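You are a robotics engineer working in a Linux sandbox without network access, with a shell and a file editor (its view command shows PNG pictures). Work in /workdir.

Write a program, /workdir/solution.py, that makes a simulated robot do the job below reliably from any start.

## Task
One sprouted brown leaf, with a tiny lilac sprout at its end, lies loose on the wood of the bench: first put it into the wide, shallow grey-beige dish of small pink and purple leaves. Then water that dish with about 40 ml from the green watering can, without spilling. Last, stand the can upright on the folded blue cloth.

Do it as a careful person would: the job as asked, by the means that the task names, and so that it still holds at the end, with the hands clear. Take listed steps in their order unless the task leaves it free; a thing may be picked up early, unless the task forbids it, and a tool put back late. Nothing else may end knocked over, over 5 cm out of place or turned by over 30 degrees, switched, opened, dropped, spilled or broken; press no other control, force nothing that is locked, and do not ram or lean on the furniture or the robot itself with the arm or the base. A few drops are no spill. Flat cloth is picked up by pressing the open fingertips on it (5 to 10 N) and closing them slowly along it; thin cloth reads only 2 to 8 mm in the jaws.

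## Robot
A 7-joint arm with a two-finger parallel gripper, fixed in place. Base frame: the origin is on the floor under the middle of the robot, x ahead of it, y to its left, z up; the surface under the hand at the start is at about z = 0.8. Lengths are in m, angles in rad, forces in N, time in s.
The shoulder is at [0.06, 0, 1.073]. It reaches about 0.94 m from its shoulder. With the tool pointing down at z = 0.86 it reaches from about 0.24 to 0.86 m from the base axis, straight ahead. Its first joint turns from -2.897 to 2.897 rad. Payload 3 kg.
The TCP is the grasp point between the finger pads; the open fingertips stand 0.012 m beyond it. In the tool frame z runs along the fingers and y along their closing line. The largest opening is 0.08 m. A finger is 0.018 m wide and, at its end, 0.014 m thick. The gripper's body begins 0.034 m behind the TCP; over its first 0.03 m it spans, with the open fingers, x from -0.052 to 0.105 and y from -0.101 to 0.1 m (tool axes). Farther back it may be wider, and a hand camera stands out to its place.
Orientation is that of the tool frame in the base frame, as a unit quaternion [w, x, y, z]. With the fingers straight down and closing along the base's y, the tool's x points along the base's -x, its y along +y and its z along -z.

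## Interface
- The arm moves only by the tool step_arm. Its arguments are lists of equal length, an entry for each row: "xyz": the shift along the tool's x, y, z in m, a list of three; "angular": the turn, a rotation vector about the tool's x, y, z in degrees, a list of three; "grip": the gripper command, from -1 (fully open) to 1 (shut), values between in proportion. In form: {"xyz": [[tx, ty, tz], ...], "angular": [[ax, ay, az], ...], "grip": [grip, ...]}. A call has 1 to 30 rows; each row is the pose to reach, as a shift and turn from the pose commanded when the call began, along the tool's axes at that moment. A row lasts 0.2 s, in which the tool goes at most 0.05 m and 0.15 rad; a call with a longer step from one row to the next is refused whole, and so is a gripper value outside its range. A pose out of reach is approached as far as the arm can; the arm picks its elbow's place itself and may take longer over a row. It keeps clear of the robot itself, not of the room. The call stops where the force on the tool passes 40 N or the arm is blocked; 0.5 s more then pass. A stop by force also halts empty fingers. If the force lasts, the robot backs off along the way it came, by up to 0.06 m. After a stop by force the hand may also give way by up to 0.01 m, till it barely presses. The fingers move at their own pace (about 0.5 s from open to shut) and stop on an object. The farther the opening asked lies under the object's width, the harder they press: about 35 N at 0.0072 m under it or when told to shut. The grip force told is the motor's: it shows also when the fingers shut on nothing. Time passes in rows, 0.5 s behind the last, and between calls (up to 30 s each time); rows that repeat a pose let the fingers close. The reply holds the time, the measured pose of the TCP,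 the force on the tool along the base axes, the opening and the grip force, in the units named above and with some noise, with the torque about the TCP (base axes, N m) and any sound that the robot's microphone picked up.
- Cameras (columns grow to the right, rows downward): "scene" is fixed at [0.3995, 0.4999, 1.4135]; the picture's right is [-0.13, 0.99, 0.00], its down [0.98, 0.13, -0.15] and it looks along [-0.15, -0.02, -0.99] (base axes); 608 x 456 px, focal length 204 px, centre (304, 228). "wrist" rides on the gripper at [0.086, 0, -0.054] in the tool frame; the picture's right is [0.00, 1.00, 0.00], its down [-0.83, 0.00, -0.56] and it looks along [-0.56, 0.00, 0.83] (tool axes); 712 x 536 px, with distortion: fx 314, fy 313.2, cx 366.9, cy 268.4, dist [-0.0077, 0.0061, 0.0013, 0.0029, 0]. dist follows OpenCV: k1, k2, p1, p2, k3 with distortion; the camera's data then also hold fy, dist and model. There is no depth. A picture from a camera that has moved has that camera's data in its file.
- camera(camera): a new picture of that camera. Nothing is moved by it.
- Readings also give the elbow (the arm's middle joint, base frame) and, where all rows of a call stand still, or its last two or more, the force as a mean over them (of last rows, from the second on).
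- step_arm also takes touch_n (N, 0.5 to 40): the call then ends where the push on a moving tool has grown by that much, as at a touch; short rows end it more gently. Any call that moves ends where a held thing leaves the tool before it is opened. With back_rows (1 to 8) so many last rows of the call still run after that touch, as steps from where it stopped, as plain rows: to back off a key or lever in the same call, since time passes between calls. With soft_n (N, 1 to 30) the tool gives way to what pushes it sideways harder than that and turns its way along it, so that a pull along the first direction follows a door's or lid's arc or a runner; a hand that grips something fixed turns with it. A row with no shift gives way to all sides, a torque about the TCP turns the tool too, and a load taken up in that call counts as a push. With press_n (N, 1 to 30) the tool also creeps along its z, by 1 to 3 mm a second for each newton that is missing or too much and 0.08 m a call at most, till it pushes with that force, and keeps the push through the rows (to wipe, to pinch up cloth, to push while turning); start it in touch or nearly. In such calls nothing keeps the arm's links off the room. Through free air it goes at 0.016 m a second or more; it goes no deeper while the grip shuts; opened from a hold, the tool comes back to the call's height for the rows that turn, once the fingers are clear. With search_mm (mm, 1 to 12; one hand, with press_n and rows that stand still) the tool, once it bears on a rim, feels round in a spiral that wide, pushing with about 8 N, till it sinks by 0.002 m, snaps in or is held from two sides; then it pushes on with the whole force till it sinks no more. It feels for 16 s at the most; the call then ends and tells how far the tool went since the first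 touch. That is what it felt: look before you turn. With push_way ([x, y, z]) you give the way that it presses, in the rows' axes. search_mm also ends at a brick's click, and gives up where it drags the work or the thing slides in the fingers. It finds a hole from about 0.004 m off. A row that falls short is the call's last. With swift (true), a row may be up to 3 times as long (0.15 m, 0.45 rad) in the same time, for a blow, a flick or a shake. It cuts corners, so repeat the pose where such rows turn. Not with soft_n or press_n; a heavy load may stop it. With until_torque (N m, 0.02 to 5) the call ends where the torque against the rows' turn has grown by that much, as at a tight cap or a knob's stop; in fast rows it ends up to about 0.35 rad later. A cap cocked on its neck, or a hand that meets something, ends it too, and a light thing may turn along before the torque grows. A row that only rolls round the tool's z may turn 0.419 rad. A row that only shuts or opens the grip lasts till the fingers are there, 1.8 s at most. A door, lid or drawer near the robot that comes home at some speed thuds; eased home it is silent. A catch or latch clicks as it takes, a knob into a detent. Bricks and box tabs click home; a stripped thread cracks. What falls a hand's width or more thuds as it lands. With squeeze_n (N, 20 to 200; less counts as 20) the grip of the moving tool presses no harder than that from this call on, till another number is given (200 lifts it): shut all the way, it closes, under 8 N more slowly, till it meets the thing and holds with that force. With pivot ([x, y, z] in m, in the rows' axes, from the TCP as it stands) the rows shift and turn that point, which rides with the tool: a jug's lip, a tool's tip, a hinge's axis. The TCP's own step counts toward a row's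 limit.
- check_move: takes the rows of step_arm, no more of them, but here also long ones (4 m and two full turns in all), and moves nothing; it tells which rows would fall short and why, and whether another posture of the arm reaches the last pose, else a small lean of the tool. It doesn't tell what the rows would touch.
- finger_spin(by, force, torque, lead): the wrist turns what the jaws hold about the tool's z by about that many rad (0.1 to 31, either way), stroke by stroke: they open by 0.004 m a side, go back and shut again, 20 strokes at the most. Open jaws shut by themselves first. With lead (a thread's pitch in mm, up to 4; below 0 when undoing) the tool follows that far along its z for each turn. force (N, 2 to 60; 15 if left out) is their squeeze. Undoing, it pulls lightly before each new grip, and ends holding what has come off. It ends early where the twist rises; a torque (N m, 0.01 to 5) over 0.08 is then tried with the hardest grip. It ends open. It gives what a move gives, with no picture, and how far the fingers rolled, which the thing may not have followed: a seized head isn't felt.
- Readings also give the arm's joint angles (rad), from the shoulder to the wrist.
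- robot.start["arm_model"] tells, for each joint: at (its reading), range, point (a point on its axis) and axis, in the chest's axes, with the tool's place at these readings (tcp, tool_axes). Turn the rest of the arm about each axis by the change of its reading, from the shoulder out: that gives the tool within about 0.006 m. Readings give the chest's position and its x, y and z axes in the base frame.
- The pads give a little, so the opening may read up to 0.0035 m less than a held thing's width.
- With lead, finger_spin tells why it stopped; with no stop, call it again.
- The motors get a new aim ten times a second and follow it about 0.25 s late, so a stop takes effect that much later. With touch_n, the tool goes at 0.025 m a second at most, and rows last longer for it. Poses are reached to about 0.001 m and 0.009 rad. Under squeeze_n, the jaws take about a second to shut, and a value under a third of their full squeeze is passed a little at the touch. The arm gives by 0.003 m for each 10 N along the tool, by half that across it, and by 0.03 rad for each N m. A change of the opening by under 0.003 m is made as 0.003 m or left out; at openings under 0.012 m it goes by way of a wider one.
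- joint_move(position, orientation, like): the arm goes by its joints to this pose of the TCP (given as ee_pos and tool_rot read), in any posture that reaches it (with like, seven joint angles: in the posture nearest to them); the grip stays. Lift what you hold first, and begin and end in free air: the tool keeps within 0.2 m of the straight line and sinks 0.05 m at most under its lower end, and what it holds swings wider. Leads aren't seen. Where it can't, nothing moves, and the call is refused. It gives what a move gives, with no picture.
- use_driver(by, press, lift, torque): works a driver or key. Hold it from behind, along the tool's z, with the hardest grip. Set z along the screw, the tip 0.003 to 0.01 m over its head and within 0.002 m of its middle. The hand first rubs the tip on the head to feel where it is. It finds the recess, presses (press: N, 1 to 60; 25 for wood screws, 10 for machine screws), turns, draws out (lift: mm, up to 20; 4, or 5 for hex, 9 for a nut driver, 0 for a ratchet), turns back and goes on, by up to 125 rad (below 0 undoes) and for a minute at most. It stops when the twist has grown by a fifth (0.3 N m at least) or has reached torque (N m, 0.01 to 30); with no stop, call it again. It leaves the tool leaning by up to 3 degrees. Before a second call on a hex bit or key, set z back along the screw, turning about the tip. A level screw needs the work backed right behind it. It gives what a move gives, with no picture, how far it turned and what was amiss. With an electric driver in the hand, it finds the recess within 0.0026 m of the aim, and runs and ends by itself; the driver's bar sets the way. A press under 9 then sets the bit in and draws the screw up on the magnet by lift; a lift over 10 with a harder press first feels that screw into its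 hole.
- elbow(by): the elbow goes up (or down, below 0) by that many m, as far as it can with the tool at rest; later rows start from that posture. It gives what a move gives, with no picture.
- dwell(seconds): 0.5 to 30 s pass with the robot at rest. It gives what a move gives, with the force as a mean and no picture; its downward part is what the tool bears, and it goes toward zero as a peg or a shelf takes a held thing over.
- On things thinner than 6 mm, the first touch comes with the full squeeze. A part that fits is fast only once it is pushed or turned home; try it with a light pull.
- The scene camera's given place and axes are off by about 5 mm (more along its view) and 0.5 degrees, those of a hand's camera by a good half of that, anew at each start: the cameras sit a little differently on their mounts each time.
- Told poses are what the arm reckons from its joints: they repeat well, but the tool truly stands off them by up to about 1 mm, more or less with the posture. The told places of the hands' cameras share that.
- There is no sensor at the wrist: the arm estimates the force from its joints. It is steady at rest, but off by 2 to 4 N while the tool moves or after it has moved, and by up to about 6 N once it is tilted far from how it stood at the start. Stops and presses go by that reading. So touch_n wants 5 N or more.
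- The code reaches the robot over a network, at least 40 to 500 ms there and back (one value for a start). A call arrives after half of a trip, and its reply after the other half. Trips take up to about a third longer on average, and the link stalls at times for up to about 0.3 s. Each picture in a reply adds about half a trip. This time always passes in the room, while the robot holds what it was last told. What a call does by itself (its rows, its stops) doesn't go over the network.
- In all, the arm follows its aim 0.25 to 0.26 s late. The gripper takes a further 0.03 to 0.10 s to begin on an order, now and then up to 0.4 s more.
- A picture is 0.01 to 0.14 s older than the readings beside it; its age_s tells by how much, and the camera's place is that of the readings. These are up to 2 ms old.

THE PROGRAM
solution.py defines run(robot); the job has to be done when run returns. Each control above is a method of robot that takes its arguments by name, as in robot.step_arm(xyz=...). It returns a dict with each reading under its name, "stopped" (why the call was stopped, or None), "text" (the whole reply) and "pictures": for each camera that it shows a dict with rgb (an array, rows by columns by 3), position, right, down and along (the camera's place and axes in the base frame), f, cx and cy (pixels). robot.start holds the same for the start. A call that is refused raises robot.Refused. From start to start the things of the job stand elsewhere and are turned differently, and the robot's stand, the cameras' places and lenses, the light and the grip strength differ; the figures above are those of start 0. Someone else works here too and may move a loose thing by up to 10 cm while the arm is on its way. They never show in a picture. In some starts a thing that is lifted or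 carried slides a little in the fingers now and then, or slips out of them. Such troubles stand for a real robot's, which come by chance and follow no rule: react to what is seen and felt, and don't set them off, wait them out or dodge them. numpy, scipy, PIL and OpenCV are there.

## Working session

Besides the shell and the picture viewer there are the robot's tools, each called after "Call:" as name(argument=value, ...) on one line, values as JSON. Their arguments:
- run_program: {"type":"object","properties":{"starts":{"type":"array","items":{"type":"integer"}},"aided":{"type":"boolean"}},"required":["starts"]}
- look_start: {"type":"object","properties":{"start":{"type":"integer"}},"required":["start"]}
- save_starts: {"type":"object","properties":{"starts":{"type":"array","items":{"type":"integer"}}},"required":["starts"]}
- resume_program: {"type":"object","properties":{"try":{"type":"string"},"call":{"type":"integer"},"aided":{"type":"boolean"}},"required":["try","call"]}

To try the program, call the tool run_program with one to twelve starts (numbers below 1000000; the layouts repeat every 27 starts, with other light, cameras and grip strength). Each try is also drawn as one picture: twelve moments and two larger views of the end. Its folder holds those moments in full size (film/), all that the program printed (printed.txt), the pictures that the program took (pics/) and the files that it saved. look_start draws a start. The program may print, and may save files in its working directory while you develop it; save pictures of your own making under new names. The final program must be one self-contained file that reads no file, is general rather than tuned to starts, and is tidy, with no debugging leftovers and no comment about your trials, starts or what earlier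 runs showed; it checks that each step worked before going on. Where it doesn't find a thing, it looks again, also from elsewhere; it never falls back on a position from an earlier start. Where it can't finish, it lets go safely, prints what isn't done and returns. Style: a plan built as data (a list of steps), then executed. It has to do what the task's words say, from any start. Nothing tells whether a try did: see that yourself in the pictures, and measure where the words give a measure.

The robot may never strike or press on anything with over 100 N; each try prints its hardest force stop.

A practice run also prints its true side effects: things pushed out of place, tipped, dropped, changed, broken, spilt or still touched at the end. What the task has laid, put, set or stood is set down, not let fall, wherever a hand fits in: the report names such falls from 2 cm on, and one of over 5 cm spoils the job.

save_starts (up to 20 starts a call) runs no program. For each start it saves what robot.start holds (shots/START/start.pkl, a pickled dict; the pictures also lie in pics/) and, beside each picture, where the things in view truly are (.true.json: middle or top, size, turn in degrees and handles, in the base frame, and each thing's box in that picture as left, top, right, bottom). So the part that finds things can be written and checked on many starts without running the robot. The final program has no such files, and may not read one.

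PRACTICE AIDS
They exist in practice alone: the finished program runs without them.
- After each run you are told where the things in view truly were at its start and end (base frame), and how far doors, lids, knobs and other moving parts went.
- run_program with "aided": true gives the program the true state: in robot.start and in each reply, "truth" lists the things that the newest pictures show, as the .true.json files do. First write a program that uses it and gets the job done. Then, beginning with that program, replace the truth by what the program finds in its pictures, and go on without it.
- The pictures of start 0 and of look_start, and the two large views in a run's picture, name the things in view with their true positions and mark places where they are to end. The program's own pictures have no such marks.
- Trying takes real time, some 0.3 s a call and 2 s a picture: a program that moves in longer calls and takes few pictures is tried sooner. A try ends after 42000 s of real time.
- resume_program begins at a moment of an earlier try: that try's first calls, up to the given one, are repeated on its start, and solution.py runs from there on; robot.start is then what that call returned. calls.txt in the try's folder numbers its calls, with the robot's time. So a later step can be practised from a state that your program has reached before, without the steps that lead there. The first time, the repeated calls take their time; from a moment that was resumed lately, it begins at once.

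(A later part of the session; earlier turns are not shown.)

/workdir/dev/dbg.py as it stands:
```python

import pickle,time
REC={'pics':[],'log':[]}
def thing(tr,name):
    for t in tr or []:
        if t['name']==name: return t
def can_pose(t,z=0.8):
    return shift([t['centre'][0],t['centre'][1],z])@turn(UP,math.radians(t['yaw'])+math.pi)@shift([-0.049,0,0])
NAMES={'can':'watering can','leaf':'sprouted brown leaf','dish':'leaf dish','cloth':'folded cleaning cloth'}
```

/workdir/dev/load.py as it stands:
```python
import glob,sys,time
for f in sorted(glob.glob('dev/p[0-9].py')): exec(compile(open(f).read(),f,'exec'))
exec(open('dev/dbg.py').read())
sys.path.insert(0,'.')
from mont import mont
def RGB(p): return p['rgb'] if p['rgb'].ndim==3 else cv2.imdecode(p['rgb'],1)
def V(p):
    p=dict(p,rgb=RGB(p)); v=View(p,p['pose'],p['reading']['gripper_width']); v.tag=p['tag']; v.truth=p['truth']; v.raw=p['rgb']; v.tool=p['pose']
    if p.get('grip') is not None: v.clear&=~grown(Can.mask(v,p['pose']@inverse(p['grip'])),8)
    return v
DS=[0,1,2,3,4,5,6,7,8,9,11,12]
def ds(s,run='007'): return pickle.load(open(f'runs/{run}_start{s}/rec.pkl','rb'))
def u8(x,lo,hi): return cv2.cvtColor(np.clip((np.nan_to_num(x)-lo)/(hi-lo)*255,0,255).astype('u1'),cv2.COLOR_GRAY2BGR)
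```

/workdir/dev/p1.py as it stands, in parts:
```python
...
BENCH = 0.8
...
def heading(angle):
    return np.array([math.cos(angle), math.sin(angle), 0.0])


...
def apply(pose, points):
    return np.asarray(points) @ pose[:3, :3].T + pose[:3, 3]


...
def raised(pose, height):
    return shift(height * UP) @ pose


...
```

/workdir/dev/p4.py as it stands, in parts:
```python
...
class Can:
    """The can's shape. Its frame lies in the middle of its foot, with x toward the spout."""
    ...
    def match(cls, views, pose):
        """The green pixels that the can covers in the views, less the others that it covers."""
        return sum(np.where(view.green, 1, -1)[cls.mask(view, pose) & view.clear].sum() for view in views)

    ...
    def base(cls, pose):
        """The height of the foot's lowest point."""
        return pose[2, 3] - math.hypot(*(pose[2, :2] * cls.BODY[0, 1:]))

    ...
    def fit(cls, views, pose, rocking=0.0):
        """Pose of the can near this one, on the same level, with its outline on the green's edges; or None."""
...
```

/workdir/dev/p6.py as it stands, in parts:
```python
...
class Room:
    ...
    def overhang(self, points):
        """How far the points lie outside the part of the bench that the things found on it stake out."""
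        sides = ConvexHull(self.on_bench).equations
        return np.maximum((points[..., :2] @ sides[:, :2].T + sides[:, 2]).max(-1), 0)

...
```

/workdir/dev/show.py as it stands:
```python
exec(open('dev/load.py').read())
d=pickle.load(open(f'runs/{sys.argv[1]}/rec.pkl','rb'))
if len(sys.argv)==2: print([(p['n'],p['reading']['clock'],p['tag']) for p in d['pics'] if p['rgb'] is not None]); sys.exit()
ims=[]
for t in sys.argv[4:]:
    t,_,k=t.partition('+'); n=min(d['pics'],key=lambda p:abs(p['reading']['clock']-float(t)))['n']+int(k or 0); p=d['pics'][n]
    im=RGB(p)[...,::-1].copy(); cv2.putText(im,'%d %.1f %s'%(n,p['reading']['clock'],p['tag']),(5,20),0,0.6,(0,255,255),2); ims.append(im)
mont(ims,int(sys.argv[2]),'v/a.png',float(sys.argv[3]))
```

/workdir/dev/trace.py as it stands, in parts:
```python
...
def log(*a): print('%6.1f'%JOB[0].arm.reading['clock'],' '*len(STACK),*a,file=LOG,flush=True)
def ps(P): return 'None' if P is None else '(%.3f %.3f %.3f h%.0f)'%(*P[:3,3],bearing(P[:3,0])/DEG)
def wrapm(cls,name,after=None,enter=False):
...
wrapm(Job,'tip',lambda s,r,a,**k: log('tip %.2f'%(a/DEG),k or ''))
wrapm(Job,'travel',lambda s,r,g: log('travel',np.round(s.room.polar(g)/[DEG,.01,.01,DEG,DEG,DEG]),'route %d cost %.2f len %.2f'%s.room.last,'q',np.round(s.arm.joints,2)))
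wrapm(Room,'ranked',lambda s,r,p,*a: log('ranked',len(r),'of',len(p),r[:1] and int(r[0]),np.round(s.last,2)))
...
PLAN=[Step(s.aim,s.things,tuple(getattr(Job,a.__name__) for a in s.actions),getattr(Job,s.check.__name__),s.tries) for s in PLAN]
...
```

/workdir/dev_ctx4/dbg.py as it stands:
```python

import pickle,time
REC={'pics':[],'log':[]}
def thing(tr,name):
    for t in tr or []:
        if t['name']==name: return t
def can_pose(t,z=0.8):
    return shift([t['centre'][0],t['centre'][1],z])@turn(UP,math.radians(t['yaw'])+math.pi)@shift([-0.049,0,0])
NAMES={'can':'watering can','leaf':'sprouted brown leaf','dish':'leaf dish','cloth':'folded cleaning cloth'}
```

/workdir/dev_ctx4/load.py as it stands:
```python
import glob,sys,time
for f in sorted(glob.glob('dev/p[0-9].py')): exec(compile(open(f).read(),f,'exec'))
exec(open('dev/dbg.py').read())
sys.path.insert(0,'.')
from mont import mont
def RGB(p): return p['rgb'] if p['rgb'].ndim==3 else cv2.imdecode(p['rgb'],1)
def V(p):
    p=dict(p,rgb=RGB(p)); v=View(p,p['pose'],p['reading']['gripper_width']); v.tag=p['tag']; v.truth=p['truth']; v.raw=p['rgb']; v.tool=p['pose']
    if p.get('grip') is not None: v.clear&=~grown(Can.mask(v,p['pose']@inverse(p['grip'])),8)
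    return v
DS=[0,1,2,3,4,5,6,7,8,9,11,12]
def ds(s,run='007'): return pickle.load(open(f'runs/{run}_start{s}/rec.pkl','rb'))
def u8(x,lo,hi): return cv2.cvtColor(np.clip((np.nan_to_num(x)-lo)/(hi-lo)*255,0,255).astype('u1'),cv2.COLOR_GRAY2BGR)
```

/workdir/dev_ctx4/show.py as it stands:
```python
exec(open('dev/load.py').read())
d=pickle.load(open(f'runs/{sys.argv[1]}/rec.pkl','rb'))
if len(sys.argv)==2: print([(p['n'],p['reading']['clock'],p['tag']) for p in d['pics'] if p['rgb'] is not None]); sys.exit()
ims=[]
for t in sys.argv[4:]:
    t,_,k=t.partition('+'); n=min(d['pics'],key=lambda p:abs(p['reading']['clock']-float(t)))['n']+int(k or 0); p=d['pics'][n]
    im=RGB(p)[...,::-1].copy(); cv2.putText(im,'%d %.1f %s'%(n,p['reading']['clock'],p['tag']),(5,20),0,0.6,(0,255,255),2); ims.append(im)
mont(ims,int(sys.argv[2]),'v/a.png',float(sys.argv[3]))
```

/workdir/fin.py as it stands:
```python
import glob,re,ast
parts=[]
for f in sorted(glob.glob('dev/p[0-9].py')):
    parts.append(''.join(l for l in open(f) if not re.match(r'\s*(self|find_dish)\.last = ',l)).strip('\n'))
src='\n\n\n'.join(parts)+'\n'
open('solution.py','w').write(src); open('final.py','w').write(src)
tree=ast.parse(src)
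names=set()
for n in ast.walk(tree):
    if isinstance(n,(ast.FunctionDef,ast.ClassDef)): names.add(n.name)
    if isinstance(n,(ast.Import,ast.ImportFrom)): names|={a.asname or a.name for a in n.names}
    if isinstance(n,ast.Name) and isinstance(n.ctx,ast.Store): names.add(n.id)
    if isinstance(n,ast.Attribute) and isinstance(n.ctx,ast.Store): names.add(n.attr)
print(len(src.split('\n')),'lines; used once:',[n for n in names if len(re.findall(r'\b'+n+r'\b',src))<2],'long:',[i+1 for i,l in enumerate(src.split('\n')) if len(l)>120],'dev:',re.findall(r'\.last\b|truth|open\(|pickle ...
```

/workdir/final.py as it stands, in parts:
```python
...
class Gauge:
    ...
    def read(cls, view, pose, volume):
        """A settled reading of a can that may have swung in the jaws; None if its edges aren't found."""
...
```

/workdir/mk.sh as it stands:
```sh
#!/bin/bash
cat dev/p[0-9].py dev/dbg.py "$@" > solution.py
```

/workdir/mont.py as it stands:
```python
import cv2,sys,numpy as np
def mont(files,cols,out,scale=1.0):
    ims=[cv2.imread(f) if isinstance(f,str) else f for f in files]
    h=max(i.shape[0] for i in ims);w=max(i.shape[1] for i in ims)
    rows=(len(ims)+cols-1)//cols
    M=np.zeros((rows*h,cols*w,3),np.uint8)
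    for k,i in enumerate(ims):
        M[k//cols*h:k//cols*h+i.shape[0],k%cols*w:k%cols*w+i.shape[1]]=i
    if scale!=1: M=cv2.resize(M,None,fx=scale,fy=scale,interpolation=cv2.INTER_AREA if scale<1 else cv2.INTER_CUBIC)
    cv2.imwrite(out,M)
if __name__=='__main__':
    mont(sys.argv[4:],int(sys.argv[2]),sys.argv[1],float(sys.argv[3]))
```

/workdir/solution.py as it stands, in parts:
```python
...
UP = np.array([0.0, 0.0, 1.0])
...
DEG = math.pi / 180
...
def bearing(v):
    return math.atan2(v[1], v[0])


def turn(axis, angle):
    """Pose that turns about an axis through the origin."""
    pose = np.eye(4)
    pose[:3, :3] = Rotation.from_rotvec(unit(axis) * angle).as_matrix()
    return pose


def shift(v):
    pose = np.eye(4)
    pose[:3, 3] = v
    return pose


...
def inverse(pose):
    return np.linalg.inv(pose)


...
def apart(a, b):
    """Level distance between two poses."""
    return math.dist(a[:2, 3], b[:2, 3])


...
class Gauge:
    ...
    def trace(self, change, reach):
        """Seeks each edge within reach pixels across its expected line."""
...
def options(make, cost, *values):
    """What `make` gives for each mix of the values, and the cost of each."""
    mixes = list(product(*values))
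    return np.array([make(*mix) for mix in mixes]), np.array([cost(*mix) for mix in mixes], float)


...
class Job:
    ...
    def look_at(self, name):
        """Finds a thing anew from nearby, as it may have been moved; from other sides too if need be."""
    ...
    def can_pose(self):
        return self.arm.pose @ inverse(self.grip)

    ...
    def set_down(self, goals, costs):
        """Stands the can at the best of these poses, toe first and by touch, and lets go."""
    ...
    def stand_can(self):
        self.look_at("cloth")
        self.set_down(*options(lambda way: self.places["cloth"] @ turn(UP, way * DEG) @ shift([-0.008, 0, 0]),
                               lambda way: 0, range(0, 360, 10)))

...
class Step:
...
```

```bash
cd /workdir && python - <<'EOF'
exec(open('dev/load.py').read())
d=pickle.load(open('runs/029_start108/rec.pkl','rb'))
print([(p['n'],p['reading']['clock'],p['tag'][-25:],list(p['places'])) for p in d['pics'][:14]])
ims=[RGB(d['pics'][n])[...,::-1].copy() for n in (7,8,9)]
mont(ims,3,'v/a.png',0.6)
EOF
grep -n "find can\|!!" runs/029_start108/log.txt | head
```

```text
[(0, 3.9, 'search', []), (1, 8.3, 'look_into_dish/look_at', ['dish', 'leaf', 'can', 'cloth']), (2, 11.6, 'pick_leaf/take/sight', ['dish', 'leaf', 'can', 'cloth']), (3, 24.1, 'lay_leaf', ['dish', 'leaf', 'can', 'cloth']), (4, 34.5, 'check_leaf', ['dish', 'leaf', 'can', 'cloth']), (5, 38.1, 'take_can/move_can/look_at', ['dish', 'leaf', 'can', 'cloth']), (6, 47.6, 'e_can/move_can/take/sight', ['dish', 'leaf', 'can', 'cloth']), (7, 71.3, 'take_can/move_can/look_at', ['dish', 'leaf', 'can', 'cloth']), (8, 79.0, 'search', ['dish', 'leaf', 'cloth']), (9, 83.3, 'take_can/move_can/look_at', ['dish', 'leaf', 'cloth', 'can']), (10, 93.2, 'e_can/move_can/take/sight', ['dish',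 'leaf', 'cloth', 'can']), (11, 116.1, 'take_can/move_can/look_at', ['dish', 'leaf', 'cloth', 'can']), (12, 125.9, 'e_can/move_can/take/sight', ['dish', 'leaf', 'cloth', 'can']), (13, 155.1, 'take_can/look_at', ['dish', 'leaf', 'cloth', 'can'])]
5:   3.9   find can (0.675 0.671 0.800 h178)  share 0.84
39:  38.1     find can (0.677 0.670 0.800 h178)  share 0.76
47:  58.2     !! take the can isn't in the fingers
51:  62.3   !! check_water the dish hasn't got its water
58:  71.3     find can False False 
59:  71.3     !! look_at the can isn't where it was
63:  75.3   !! check_water the dish hasn't got its water
66:  79.0   find can (0.669 0.675 0.800 h-172)  share 0.79
73:  83.3     find can (0.677 0.680 0.800 h-173)  share 0.93
81: 102.9     !! take the can isn't in the fingers
```

View /workdir/v/a.png

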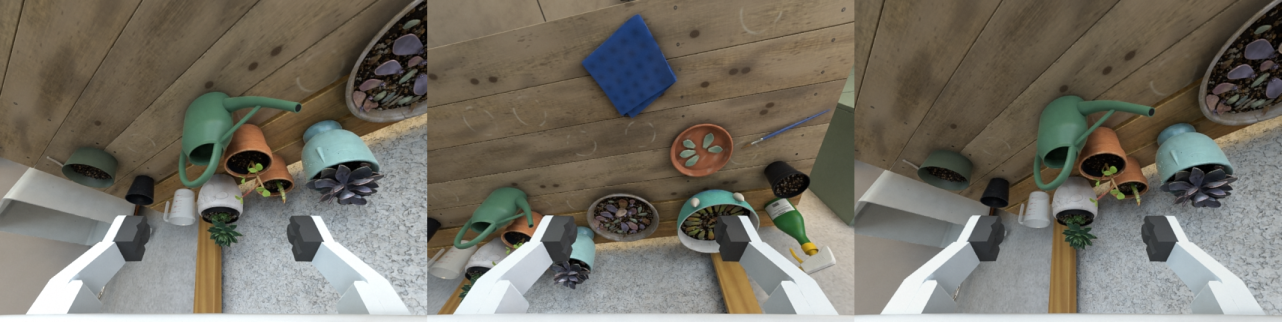

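```bash
cd /workdir && cat > dev/x_fault.py <<'EOF'

# fault injection (dev only): the can is first left on the cloth's edge
DONE=[]
def bad_stand(job):
    if DONE: return Job.stand_can(job)
    DONE.append(1)
    job.look_at("cloth"); cloth=job.places["cloth"]
    side=min((cloth@turn(UP,a*DEG) for a in (0,90,180,270)),key=lambda p:apart(p@shift([0.1,0,0]),job.places["dish"]))
    want=[0,90,180,45][int(abs(job.arm.robot.start['ee_pos'][0])*1e4)%4]
    log('fault want',want)
    job.set_down(*options(lambda way:side@shift([0.108,0,0])@turn(UP,way*DEG),lambda way:abs(abs(way)-want)/10,range(-180,180,15)))
    log('fault left',ps(inverse(side)@job.places['can']))
PLAN[2]=Step(PLAN[2].aim,PLAN[2].things,(Job.hold_can,bad_stand),PLAN[2].check)
EOF
python - <<'EOF'
s=open('dev/trace.py').read()
s=s.replace("""def ps(P): return 'None' if P is None else '(%.3f %.3f %.3f h%.0f)'%(*P[:3,3],bearing(P[:3,0])/DEG)""",
"""def ps(P): return 'None' if P is None else '(%.3f %.3f %.3f h%.0f lean %.0f)'%(*P[:3,3],bearing(P[:3,0])/DEG,math.acos(min(P[2,2],1))/DEG)""")
s=s.replace("""'q',np.round(s.arm.joints,2)))""","""'q',np.round(s.arm.joints,2),'over %.3f'%s.room.overhang(s.can_pose()[:3,3]) if s.grip is not None else ''))""")
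open('dev/trace.py','w').write(s)
EOF
./mk.sh dev/trace.py dev/x_fault.py && python -c "import ast;ast.parse(open('solution.py').read())" && echo ok
```

```text
ok
```

Call:
run_program(starts=[1,5,7,11])

```text
start 1: the program ran to its end; ended at 236 s after 147 calls; force stops 0; side effects: none; picture: runs/037_start1/film.png
truly, at the start (base frame, m): sprouted brown leaf middle [0.227, 0.524, 0.809], turned 52.0 degrees; leaf dish middle [0.194, 0.825, 0.819], turned 0.0 degrees; watering can middle [0.565, 0.568, 0.894], turned -111.0 degrees; folded cleaning cloth middle [0.176, 0.347, 0.81], turned 16.0 degrees; callused leaf middle [-0.061, 0.567, 0.809], turned 0.0 degrees; callused leaf middle [-0.053, 0.596, 0.81], turned 0.0 degrees; callused leaf middle [-0.066, 0.624, 0.808], turned 0.0 degrees; wide clay saucer middle [-0.09, 0.595, 0.811], turned 0.0 degrees; callused leaf middle [-0.111, 0.566, 0.809], turned 0.0 degrees; sprouted pink leaf middle [0.146, 0.754, 0.824], turned 0.0 degrees; bare green leaf middle [0.215, 0.738, 0.821], turned 0.0 degrees; sprouted shrivelled leaf middle [0.177, 0.758, 0.823], turned 0.0 degrees; callused leaf middle [-0.13, 0.596, 0.81], turned 0.0 degrees; sprouted long green leaf middle [-0.076, 0.772, 0.874], turned 0.0 degrees; bare long green leaf middle [-0.052, 0.785, 0.873], turned 0.0 degrees; bare green leaf middle [0.127, 0.794, 0.821], turned 0.0 degrees
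truly, at the end (base frame, m): sprouted brown leaf middle [0.189, 0.8, 0.834], turned 39.0 degrees; leaf dish middle [0.194, 0.825, 0.819], turned 0.0 degrees; watering can middle [0.221, 0.347, 0.914], turned 166.0 degrees; folded cleaning cloth middle [0.176, 0.347, 0.81], turned 16.0 degrees
Poured 42 ml.
Trouble: the arm stopped short (out of reach).
Trouble: the arm stopped short (out of reach).
Trouble: the can isn't on the cloth.
Done.

start 5: the program ran to its end; ended at 303 s after 186 calls; force stops 0; side effects: none; picture: runs/037_start5/film.png
truly, at the start (base frame, m): sprouted brown leaf middle [0.349, 0.538, 0.809], turned 132.0 degrees; leaf dish middle [0.294, 0.825, 0.819], turned 0.0 degrees; watering can middle [0.722, 0.544, 0.894], turned -159.0 degrees; folded cleaning cloth middle [0.381, 0.343, 0.81], turned -157.0 degrees
truly, at the end (base frame, m): sprouted brown leaf middle [0.277, 0.778, 0.834], turned -174.0 degrees; leaf dish middle [0.294, 0.825, 0.819], turned 0.0 degrees; watering can middle [0.342, 0.371, 0.914], turned -28.0 degrees; folded cleaning cloth middle [0.381, 0.343, 0.81], turned -157.0 degrees
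Poured 42 ml.
Trouble: the can doesn't stand in the middle of the cloth.
Done.

start 7: the program ran to its end; ended at 315 s after 170 calls; force stops 0; side effects: none; picture: runs/037_start7/film.png
truly, at the start (base frame, m): sprouted brown leaf middle [0.141, 0.54, 0.809], turned 106.0 degrees; leaf dish middle [0.144, 0.825, 0.819], turned 0.0 degrees; watering can middle [0.606, 0.618, 0.894], turned 153.0 degrees; folded cleaning cloth middle [0.297, 0.324, 0.81], turned 166.0 degrees; callused leaf middle [-0.111, 0.567, 0.809], turned 0.0 degrees; callused leaf middle [-0.103, 0.596, 0.81], turned 0.0 degrees; wide clay saucer middle [-0.14, 0.595, 0.811], turned 0.0 degrees; callused leaf middle [-0.116, 0.624, 0.808], turned 0.0 degrees; sprouted long green leaf middle [-0.126, 0.772, 0.874], turned 0.0 degrees; bare long green leaf middle [-0.102, 0.785, 0.873], turned 0.0 degrees; sprouted pink leaf middle [0.096, 0.754, 0.824], turned 0.0 degrees
truly, at the end (base frame, m): sprouted brown leaf middle [0.132, 0.825, 0.831], turned -147.0 degrees; leaf dish middle [0.144, 0.825, 0.819], turned 0.0 degrees; watering can middle [0.337, 0.305, 0.914], turned 157.0 degrees; folded cleaning cloth middle [0.296, 0.32, 0.81], turned 166.0 degrees
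Trouble: the can isn't in the fingers.
Trouble: the dish hasn't got its water.
Trouble: the can isn't in the fingers.
Trouble: the dish hasn't got its water.
Poured 42 ml.
Trouble: the arm stopped short (out of reach).
Trouble: the arm stopped short (out of reach).
Trouble: the can isn't on the cloth.
Done.

start 11: the program ran to its end; ended at 333 s after 203 calls; force stops 0; side effects: none; picture: runs/037_start11/film.png
truly, at the start (base frame, m): sprouted brown leaf middle [0.471, 0.193, 0.809], turned -118.0 degrees; leaf dish middle [0.775, 0.206, 0.819], turned -90.0 degrees; watering can middle [0.575, -0.204, 0.894], turned -86.0 degrees; folded cleaning cloth middle [0.304, 0.36, 0.81], turned 78.0 degrees; jade cutting middle [0.746, -0.15, 0.897], turned -90.0 degrees; clay pot with the jade middle [0.746, -0.15, 0.847], turned -90.0 degrees; tub of potting mix middle [0.53, -0.56, 0.831], turned -90.0 degrees
truly, at the end (base frame, m): sprouted brown leaf middle [0.779, 0.214, 0.828], turned 157.0 degrees; leaf dish middle [0.775, 0.206, 0.819], turned -90.0 degrees; watering can middle [0.351, 0.35, 0.914], turned 177.0 degrees; folded cleaning cloth middle [0.304, 0.36, 0.81], turned 78.0 degrees
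Poured 39 ml.
Trouble: the can doesn't stand in the middle of the cloth.
Trouble: the can isn't in the fingers.
Trouble: the can doesn't stand in the middle of the cloth.
Done.
```

```bash
cd /workdir; for s in 1 7; do echo "== $s"; awk '/> check_water/{n=NR} {a[NR]=$0} END{for(i=n;i<=NR;i++)print a[i]}' runs/037_start$s/log.txt | grep -v "gauge tilt\|  tip " | cut -c1-210 | head -48; done
```

```text
== 1
 177.9  > check_water
 177.9  > look_at cloth
 177.9   ranked 32 of 48 1 [0.13 0.15 0.16]
 182.6   travel [ 72.  58.  27. 180.   0.  -7.] route 0 cost 0.30 len 0.30 q [ 1.25  0.12 -0.02  1.92  0.13  1.15 -1.97] over 0.000
 182.6   find cloth (0.183 0.356 0.820 h16 lean 0)  
 182.6  fault want 0
 182.6  > set_down
 182.6   ranked 20 of 24 11 [2.8  3.83 5.33]
 188.4   travel [ 79.  50.  25. -89.  -0.  -8.] route 0 cost 0.34 len 0.33 q [ 1.26 -0.05  0.13  2.15 -0.02  1.17 -3.33] over 0.008
 193.3   send True {'touch_n': 7} z 1.0143 aim 1.0144 w 0.016 26.1 F [-0.2, -0.3, -1.4]  
 197.3    send False {} z 1.0025 aim 0.9899 w 0.016 25.9 F [-1.9, 1.5, 22.8]  
 197.3    !! tip the arm stopped short (out of reach)
 197.3  > recover
 197.3   > let_hang
 199.5    send False {} z 1.0099 aim 1.0231 w 0.016 26.3 F [0.3, 1.2, -3.1]  
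 199.5    !! let_hang the arm stopped short (out of reach)
 199.5  > check_can
 199.5   !! check_can the can isn't on the cloth
 199.5  > stand_can
 199.5   > look_at cloth
 199.5    ranked 32 of 48 1 [0.19 0.2  0.21]
 204.6    travel [ 72.  60.  27. 180.   0.  -8.] route 0 cost 0.72 len 0.37 q [ 1.04  0.17  0.2   1.84  0.1   1.18 -1.95] over 0.000
 204.6    find cloth (0.184 0.357 0.820 h16 lean 0)  
 204.6   > set_down
 204.6    ranked 24 of 36 33 [0.85 0.85 0.86]
 208.8    travel [ 67.  38.  25. 166.   0.  -6.] route 0 cost 0.23 len 0.23 q [ 1.   -0.48  0.12  2.6   0.19  1.05 -1.88] over 0.000
 211.9    send False {'touch_n': 7} z 1.0334 aim 1.0148 w 0.0158 25.9 F [-0.2, 1.0, -3.4] stopped in row 12: the force on the tool changed by as much as was asked; the commanded pose now lies on the row's line,
 217.6    send False {'touch_n': 7} z 1.0102 aim 0.9872 w 0.0158 26.5 F [-0.1, 1.3, -0.6] stopped in row 5: the force on the tool changed by as much as was asked; the commanded pose now lies on the row's line, 
 219.6    send False {'touch_n': 7} z 1.0099 aim 0.9876 w 0.0158 25.4 F [-0.1, 0.1, -1.9] stopped in row 4: the force on the tool changed by as much as was asked; the commanded pose now lies on the row's line, 
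 221.7    send False {'touch_n': 7} z 1.0101 aim 0.9880 w 0.0158 25.5 F [-0.2, 0.9, -2.4] stopped in row 4: the force on the tool changed by as much as was asked; the commanded pose now lies on the row's line, 
 223.7    send False {'touch_n': 7} z 1.0102 aim 0.9882 w 0.0158 26.5 F [0.6, 0.9, -1.8] stopped in row 4: the force on the tool changed by as much as was asked; the commanded pose now lies on the row's line, a
 225.8    send False {'touch_n': 7} z 1.0104 aim 0.9884 w 0.0158 26.5 F [-0.9, 0.7, -0.5] stopped in row 5: the force on the tool changed by as much as was asked; the commanded pose now lies on the row's line, 
 225.8    > let_go
 230.7  > check_can
 230.7   > look_at can
 230.7    ranked 20 of 20 2 [0.43 0.72 0.74]
 235.4     elbow [ 0.6  -0.7   0.4   2.32  0.22  1.58 -0.26] [0. 0.] 
 235.4    travel [66. 34. 40. 66.  0.  6.] route 0 cost 0.40 len 0.40 q [ 0.6  -0.7   0.4   2.32  0.22  1.58 -0.26] 
 235.4    find can (0.177 0.354 0.820 h-15 lean 0)  
 235.4   on_cloth [1.    1.    0.814 0.    0.   ]
== 7
 253.8  > check_water
 253.8  > look_at cloth
 253.8   ranked 35 of 48 7 [0.09 0.09 0.09]
 257.1   travel [ 76.  53.  27. 225.  -0.  -1.] route 0 cost 0.20 len 0.20 q [ 1.   -0.05  0.31  2.12  0.03  1.08 -2.63] over 0.000
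 257.1   find cloth (0.297 0.333 0.820 h76 lean 0)  
 257.1  fault want 90
 257.1  > set_down
 257.1   ranked 20 of 24 6 [0.74 0.98 2.21]
 262.8   travel [ 56.  52.  25. 166.   0.  -1.] route 0 cost 0.30 len 0.30 q [ 0.8  -0.06  0.17  2.18  0.02  1.02 -1.96] over 0.000
 267.8   send True {'touch_n': 7} z 1.0150 aim 1.0144 w 0.016 33.4 F [0.5, 0.5, -3.0]  
 272.4    send False {} z 1.0004 aim 0.9908 w 0.016 33.2 F [-0.6, 4.6, 16.3]  
 272.4    !! tip the arm stopped short (out of reach)
 272.4  > recover
 272.4   > let_hang
 274.8    send False {} z 1.0129 aim 1.0231 w 0.016 32.3 F [0.6, -0.7, -1.7]  
 274.8    !! let_hang the arm stopped short (out of reach)
 274.8  > check_can
 274.8   !! check_can the can isn't on the cloth
 274.8  > stand_can
 274.8   > look_at cloth
 274.8    ranked 37 of 48 45 [0.1  0.11 0.11]
 278.3    travel [ 51.  62.  27. 150.   0.  -1.] route 1 cost 0.26 len 0.26 q [ 0.8   0.23  0.09  1.76 -0.01  1.16 -1.72] over 0.000
 278.3    find cloth (0.303 0.321 0.820 h77 lean 0)  
 278.3   > set_down
 278.3    ranked 26 of 36 26 [0.84 0.84 0.85]
 283.3    travel [ 50.  41.  25. 157.   0.  -3.] route 0 cost 0.22 len 0.22 q [ 0.77 -0.39  0.07  2.52  0.1   1.03 -1.96] over 0.000
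 286.9    send False {'touch_n': 7} z 1.0336 aim 1.0149 w 0.016 33.2 F [1.4, -0.5, -3.5] stopped in row 13: the force on the tool changed by as much as was asked; the commanded pose now lies on the row's line, 
 293.1    send False {'touch_n': 7} z 1.0113 aim 0.9872 w 0.016 32.7 F [1.0, -1.3, -0.3] stopped in row 4: the force on the tool changed by as much as was asked; the commanded pose now lies on the row's line, a
 295.6    send False {'touch_n': 7} z 1.0114 aim 0.9878 w 0.016 33.3 F [0.3, -1.0, -2.8] stopped in row 4: the force on the tool changed by as much as was asked; the commanded pose now lies on the row's line, a
 298.2    send False {'touch_n': 7} z 1.0116 aim 0.9880 w 0.016 33.2 F [-0.1, -1.7, -3.1] stopped in row 4: the force on the tool changed by as much as was asked; the commanded pose now lies on the row's line, 
 300.7    send False {'touch_n': 7} z 1.0114 aim 0.9883 w 0.016 33.1 F [0.0, -0.5, -2.6] stopped in row 4: the force on the tool changed by as much as was asked; the commanded pose now lies on the row's line, a
 303.3    send False {'touch_n': 7} z 1.0113 aim 0.9878 w 0.016 33.0 F [0.3, -0.9, -0.5] stopped in row 5: the force on the tool changed by as much as was asked; the commanded pose now lies on the row's line, a
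 303.3    > let_go
 309.1  > check_can
 309.1   > look_at can
 309.1    ranked 20 of 20 1 [0.3  0.43 0.57]
 314.4    travel [49. 31. 38. 49. -0. -6.] route 0 cost 0.43 len 0.43 q [ 0.4  -0.92  0.31  2.55  0.27  1.4  -0.29] 
 314.4    find can (0.292 0.322 0.820 h-22 lean 0)  
 314.4   on_cloth [1.    1.    0.777 0.    0.   ]
```

```bash
cd /workdir && for s in 5 11; do echo "== $s"; awk '/fault want/{n=NR} {a[NR]=$0} END{for(i=n;i<=NR;i++)print a[i]}' runs/037_start$s/log.txt | grep "fault\|find\|sight\|!!\|move_can\|park\|> take \|squeeze_n" | cut -c1-170; done
```

```text
== 5
 189.9  fault want 0
 217.0  fault left (0.106 -0.001 0.000 h30 lean 0)
 221.7    find can (0.345 0.451 0.813 h139 lean 12)  
 221.7   !! check_can the can doesn't stand in the middle of the cloth
 224.3    find can (0.346 0.452 0.813 h139 lean 12)  
 224.3   > move_can
 226.6     find can (0.346 0.452 0.813 h139 lean 12)  
 226.6    > take can
 232.0     sight can True (0.344 0.454 0.813 h139 lean 12) 
 240.1     send True {'squeeze_n': 20} z 0.9873 aim 0.9870 w 0.016 17.8 F [-0.2, -1.0, 0.7]  
 242.7    > park_can
 259.5    find can (0.439 0.578 0.800 h149 lean 0)  
 259.5   > take can
 264.8    sight can True (0.438 0.575 0.800 h149 lean 0) 
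 271.3    send True {'squeeze_n': 200} z 0.9749 aim 0.9751 w 0.016 26.5 F [-0.1, 0.4, 1.4]  
 279.7    find cloth (0.380 0.349 0.820 h22 lean 0)  
 302.4    find can (0.389 0.348 0.820 h152 lean 0)  
== 11
 164.6  fault want 45
 184.8  fault left (0.109 -0.000 0.000 h-45 lean 0)
 189.2    find can (0.427 0.333 0.800 h-56 lean 0)  
 189.2   !! check_can the can doesn't stand in the middle of the cloth
 191.4    find can (0.426 0.334 0.800 h-56 lean 0)  
 191.4   > take can
 196.4    sight can False (0.431 0.322 0.800 h-57 lean 0) 
 198.0    sight can True (0.431 0.322 0.800 h-57 lean 0) 
 203.4    send False {'squeeze_n': 200} z 0.9754 aim 0.9753 w 0.0 27.0 F [2.4, -0.5, -0.6] stopped in row 3: the held thing left the tool; the commanded pose is now the m
 203.4    !! take the can isn't in the fingers
 212.1    find can (0.518 0.295 0.816 h-63 lean 14)  
 212.1   !! check_can the can doesn't stand in the middle of the cloth
 215.2    find can False False 
 218.5    find can False False 
 223.2    find can (0.553 0.262 0.815 h96 lean 13)  
 223.2   > move_can
 227.8     find can (0.725 0.370 0.807 h37 lean 9)  
 227.8    > take can
 247.7       find can (0.673 0.371 0.800 h-12 lean 0)  
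 247.7     sight can False (0.673 0.371 0.800 h-12 lean 0) 
 254.4     sight can True (0.671 0.363 0.800 h-12 lean 0) 
 263.1     send True {'squeeze_n': 20} z 0.9785 aim 0.9784 w 0.0161 17.2 F [1.9, -1.0, 0.5]  
 265.3    > park_can
 284.9    find can (0.539 0.162 0.800 h-29 lean 0)  
 284.9   > take can
 291.6    sight can True (0.537 0.156 0.800 h-30 lean 0) 
 298.5    send True {'squeeze_n': 200} z 0.9753 aim 0.9752 w 0.0161 35.3 F [-0.2, -1.6, 0.7]  
 307.9    find cloth (0.312 0.350 0.820 h77 lean 0)  
 332.9    find can (0.300 0.353 0.820 h-2 lean 0)  
```

```bash
cd /workdir && python dev/show.py 037_start11 3 0.6 189.2 196.4 212.1 215.2 218.5 223.2 227.8 240 247.7; awk '$1>=198 && $1<=256' runs/037_start11/log.txt | cut -c1-200
```

```text
 198.0     elbow [ 0.5  -0.06  0.42  2.19 -0.26  1.12 -1.1 ] [0. 0.] 
 198.0    travel [ 48.  50.  25. 123.  -0.  16.] route 0 cost 0.01 len 0.01 q [ 0.5  -0.06  0.42  2.19 -0.26  1.12 -1.1 ] 
 198.0    sight can True (0.431 0.322 0.800 h-57 lean 0) 
 202.2    send True {'touch_n': 12} z 0.9753 aim 0.9751 w 0.0801 0.2 F [1.2, -0.5, 0.4]  
 203.4    send False {'squeeze_n': 200} z 0.9754 aim 0.9753 w 0.0 27.0 F [2.4, -0.5, -0.6] stopped in row 3: the held thing left the tool; the commanded pose is now the measured one 
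 203.4    !! take the can isn't in the fingers
 203.4  > recover
 203.4   > let_go
 207.7  > check_can
 207.7   > look_at can
 207.7    ranked 20 of 20 1 [0.27 0.4  0.56]
 212.1    travel [36. 39. 36. 36. -0. -6.] route 0 cost 0.37 len 0.37 q [ 0.29 -0.64  0.28  2.45  0.19  1.21 -0.17] 
 212.1    find can (0.518 0.295 0.816 h-63 lean 14)  
 212.1   !! check_can the can doesn't stand in the middle of the cloth
 212.1  > take_can
 212.1   > look_at can
 212.1    ranked 20 of 20 1 [0.18 0.36 0.56]
 215.2    travel [26. 45. 36. 26.  0. -6.] route 0 cost 0.13 len 0.13 q [ 0.17 -0.43  0.25  2.29  0.11  1.18 -0.1 ] 
 215.2    find can False False 
 218.5    travel [26. 57. 38. 26.  0. 21.] route 0 cost 0.16 len 0.16 q [ 0.2   0.34  0.32  1.31 -0.08  1.88  0.06] 
 218.5    find can False False 
 223.2    travel [16. 52. 36. 96.  0. -6.] route 0 cost 0.29 len 0.29 q [ 0.04 -0.14  0.18  1.99  0.13  1.29 -1.49] 
 223.2    find can (0.553 0.262 0.815 h96 lean 13)  
 223.2   > move_can
 223.2    > look_at can
 223.2     ranked 20 of 20 1 [0.29 0.43 0.57]
 227.8      elbow [-0.01 -0.41  0.45  2.2   0.2   1.22 -0.15] [0. 0.] 
 227.8     travel [30. 47. 38. 30.  0. -6.] route 0 cost 0.28 len 0.28 q [-0.01 -0.41  0.45  2.2   0.2   1.22 -0.15] 
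 227.8     find can (0.725 0.370 0.807 h37 lean 9)  
 227.8    > take can
 227.8     ranked 66 of 286 168 [0.37 0.81 1.21]
 238.7      elbow [ 0.15  0.74  0.45  1.1  -0.14  1.25 -3.26] [0.001 0.003] 
 238.7     travel [ 26.  77.  26. 216.  -8.   7.] route 0 cost 0.94 len 0.73 q [ 0.15  0.74  0.45  1.1  -0.14  1.25 -3.26] 
 238.7      > look_at can
 238.7       ranked 6 of 20 1 [0.47 0.75 0.89]
 247.7       travel [29. 71. 36. 29. -0. -6.] route 0 cost 0.67 len 0.67 q [ 0.55  0.44 -0.07  1.24  0.03  1.36 -0.02] 
 247.7       find can (0.673 0.371 0.800 h-12 lean 0)  
 247.7     sight can False (0.673 0.371 0.800 h-12 lean 0) 
 247.7     ranked 131 of 286 116 [0.64 0.65 0.69]
 254.4     travel [ 32.  71.  25. 168.  -0.  10.] route 0 cost 0.50 len 0.50 q [ 0.36  0.46  0.27  1.53 -0.28  1.06 -2.21] 
 254.4     sight can True (0.671 0.363 0.800 h-12 lean 0) 
```

View /workdir/v/a.png

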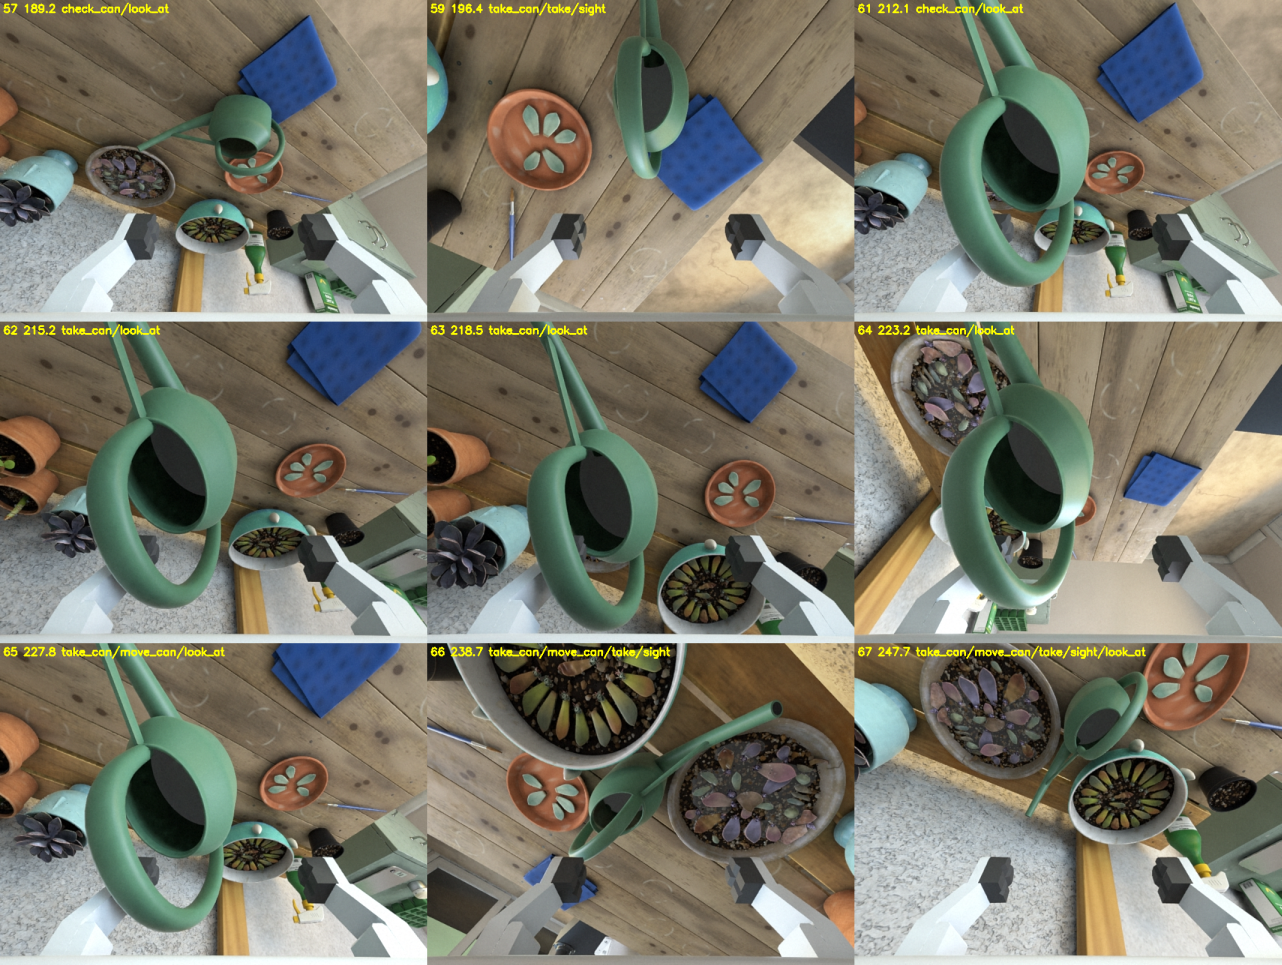

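```bash
cd /workdir
cat > dev/t29.py <<'EOF'
exec(open('dev/load.py').read())
np.set_printoptions(precision=1,suppress=True)
d=pickle.load(open('runs/037_start11/rec.pkl','rb'))
def tell(vs,P): return None if P is None else (apply(P,Can.HOLD)*1000,(P[2,:2]/DEG),round(bearing(P[:3,0])/DEG),int(Can.match(vs,P)))
for ns in ((57,),(58,),(59,),(58,59)):
    vs=[V(d['pics'][n]) for n in ns]; P0=d['pics'][59]['places']['can']
    print(ns,'upright',tell(vs,Can.fit(vs,P0)))
    for a in (None,0,90,180,270):
        P=P0 if a is None else P0@turn(heading(a*DEG),14*DEG); P=raised(P,BENCH-Can.base(P)); tr=[]
        for _ in range(3):
            P=Can.fit(vs,P,0.08)
            if P is None: break
            tr.append(P[2,:2]/DEG)
        print('   ',a,tell(vs,P),*tr[:1])
EOF
python dev/t29.py; for s in 1 5; do grep -n "gauge tilt" runs/037_start$s/log.txt | tail -9 | cut -c1-110; done
```

```text
(57,) upright (array([403.6, 368.4, 977. ]), array([0., 0.]), -57, 7332)
    None (array([421.7, 353.8, 992.2]), array([-9.3, -5.8]), -53, 9985) [-2.9 -3.3]
    0 (array([421.8, 354.1, 992.2]), array([-9.3, -6. ]), -53, 10001) [-9.2 -6. ]
    90 (array([421.7, 354.3, 992. ]), array([-9.2, -5.9]), -53, 10000) [-9.4 -6. ]
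    180 (array([421.8, 354.5, 992.1]), array([-9.3, -6.2]), -53, 10000) [-9.1 -6.1]
    270 (array([421.8, 353.9, 992.2]), array([-9.3, -5.9]), -53, 10002) [-4.  -5.2]
(58,) upright (array([402.7, 369. , 977. ]), array([0., 0.]), -57, 8322)
    None (array([421.5, 353.6, 992.5]), array([-9.5, -5.6]), -53, 11406) [-2.7 -3.5]
    0 (array([422.3, 354.4, 992.3]), array([-9.4, -6.2]), -53, 11387) [-9.7 -6.1]
    90 (array([421.8, 354.1, 992.4]), array([-9.5, -5.9]), -53, 11406) [-9.2 -5.9]
    180 (array([421.9, 355.6, 991.7]), array([-9. , -6.3]), -53, 11422) [-9.1 -6.1]
    270 (array([421.8, 355.2, 992. ]), array([-9.2, -6.1]), -53, 11409) [-9.1 -6. ]
(59,) upright (array([408.5, 356.8, 977. ]), array([0., 0.]), -57, 10568)
    None (array([423. , 353.1, 990.5]), array([-8. , -7.5]), -55, 11862) [-2.3 -7.5]
    0 (array([423. , 352.9, 991.1]), array([-8.5, -7.2]), -55, 11872) [-6.4 -3.1]
    90 (array([420.5, 347.4, 992.3]), array([-9.4, -4.4]), -54, 11481) [-14.3  -3.4]
    180 (array([422.7, 353.8, 989.9]), array([-7.5, -7.5]), -54, 11918) [-8.8 -7.1]
    270 (array([422.7, 353.8, 989.8]), array([-7.4, -7.4]), -54, 11886) [11.7  6.2]
(58, 59) upright (array([403.7, 358.6, 977. ]), array([0., 0.]), -54, 18418)
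    None (array([422.2, 353.2, 991.4]), array([-8.7, -6.6]), -53, 22162) [-3.5 -1.9]
    0 (array([422.2, 353.3, 991.4]), array([-8.7, -6.6]), -53, 22078) [-8.7 -6.5]
    90 (array([422.3, 352.8, 992. ]), array([-9.2, -6.5]), -53, 22064) [-9.  -6.5]
    180 (array([422.1, 353.2, 991.2]), array([-8.5, -6.5]), -53, 22114) [-9.  -6.6]
    270 (array([422.1, 353.5, 990.9]), array([-8.3, -6.6]), -53, 22163) [-4.2 -2.3]
128: 182.6   gauge tilt 21.6 V 225.3  pitch 14.5 off [-1. -2.  4.] Fz None
135: 193.3   gauge tilt 21.8 V 219.0  pitch 14.4 off [-3. -0.  8.] Fz None
148: 204.6    gauge tilt 23.2 V 227.3  pitch 15.7 off [-3. -3.  8.] Fz None
154: 211.9    gauge tilt 21.6 V 223.8  pitch 15.0 off [-6. -2. 15.] Fz None
157: 217.6    gauge tilt 0.3 V 206.8  pitch 15.3 off [-6. -2. 15.] Fz None
159: 219.6    gauge tilt 0.5 V 205.0  pitch 15.5 off [-6. -2. 14.] Fz None
161: 221.7    gauge tilt 0.6 V 203.4  pitch 15.6 off [-6. -2. 15.] Fz None
163: 223.7    gauge tilt 0.7 V 204.2  pitch 15.8 off [-6. -2. 15.] Fz None
165: 225.8    gauge tilt 0.7 V 206.5  pitch 15.7 off [-5. -2. 15.] Fz None
133: 182.4   gauge tilt 32.8 V 211.1  pitch 15.4 off [ 1. -1. -1.] Fz -2.61
135: 182.4    gauge tilt 32.8 V 211.4  pitch 15.4 off [ 1. -1. -1.] Fz -2.61
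141: 189.9   gauge tilt 22.0 V 219.8  pitch 15.0 off [ 1. -1. -1.] Fz None
148: 206.9   gauge tilt 22.4 V 212.4  pitch 15.5 off [ 2. -1. -1.] Fz None
151: 212.3   gauge tilt 0.4 V 205.6  pitch 15.8 off [ 3. -2. -1.] Fz None
193: 275.9    gauge tilt 21.7 V 212.7  pitch 15.7 off [-0. -2. -2.] Fz None
199: 279.7    gauge tilt 21.9 V 216.9  pitch 15.7 off [-1. -2. -2.] Fz None
206: 288.0    gauge tilt 22.3 V 212.0  pitch 15.9 off [-1. -3. -2.] Fz None
209: 293.6    gauge tilt -0.1 V 209.0  pitch 15.7 off [-0. -3. -2.] Fz None
```

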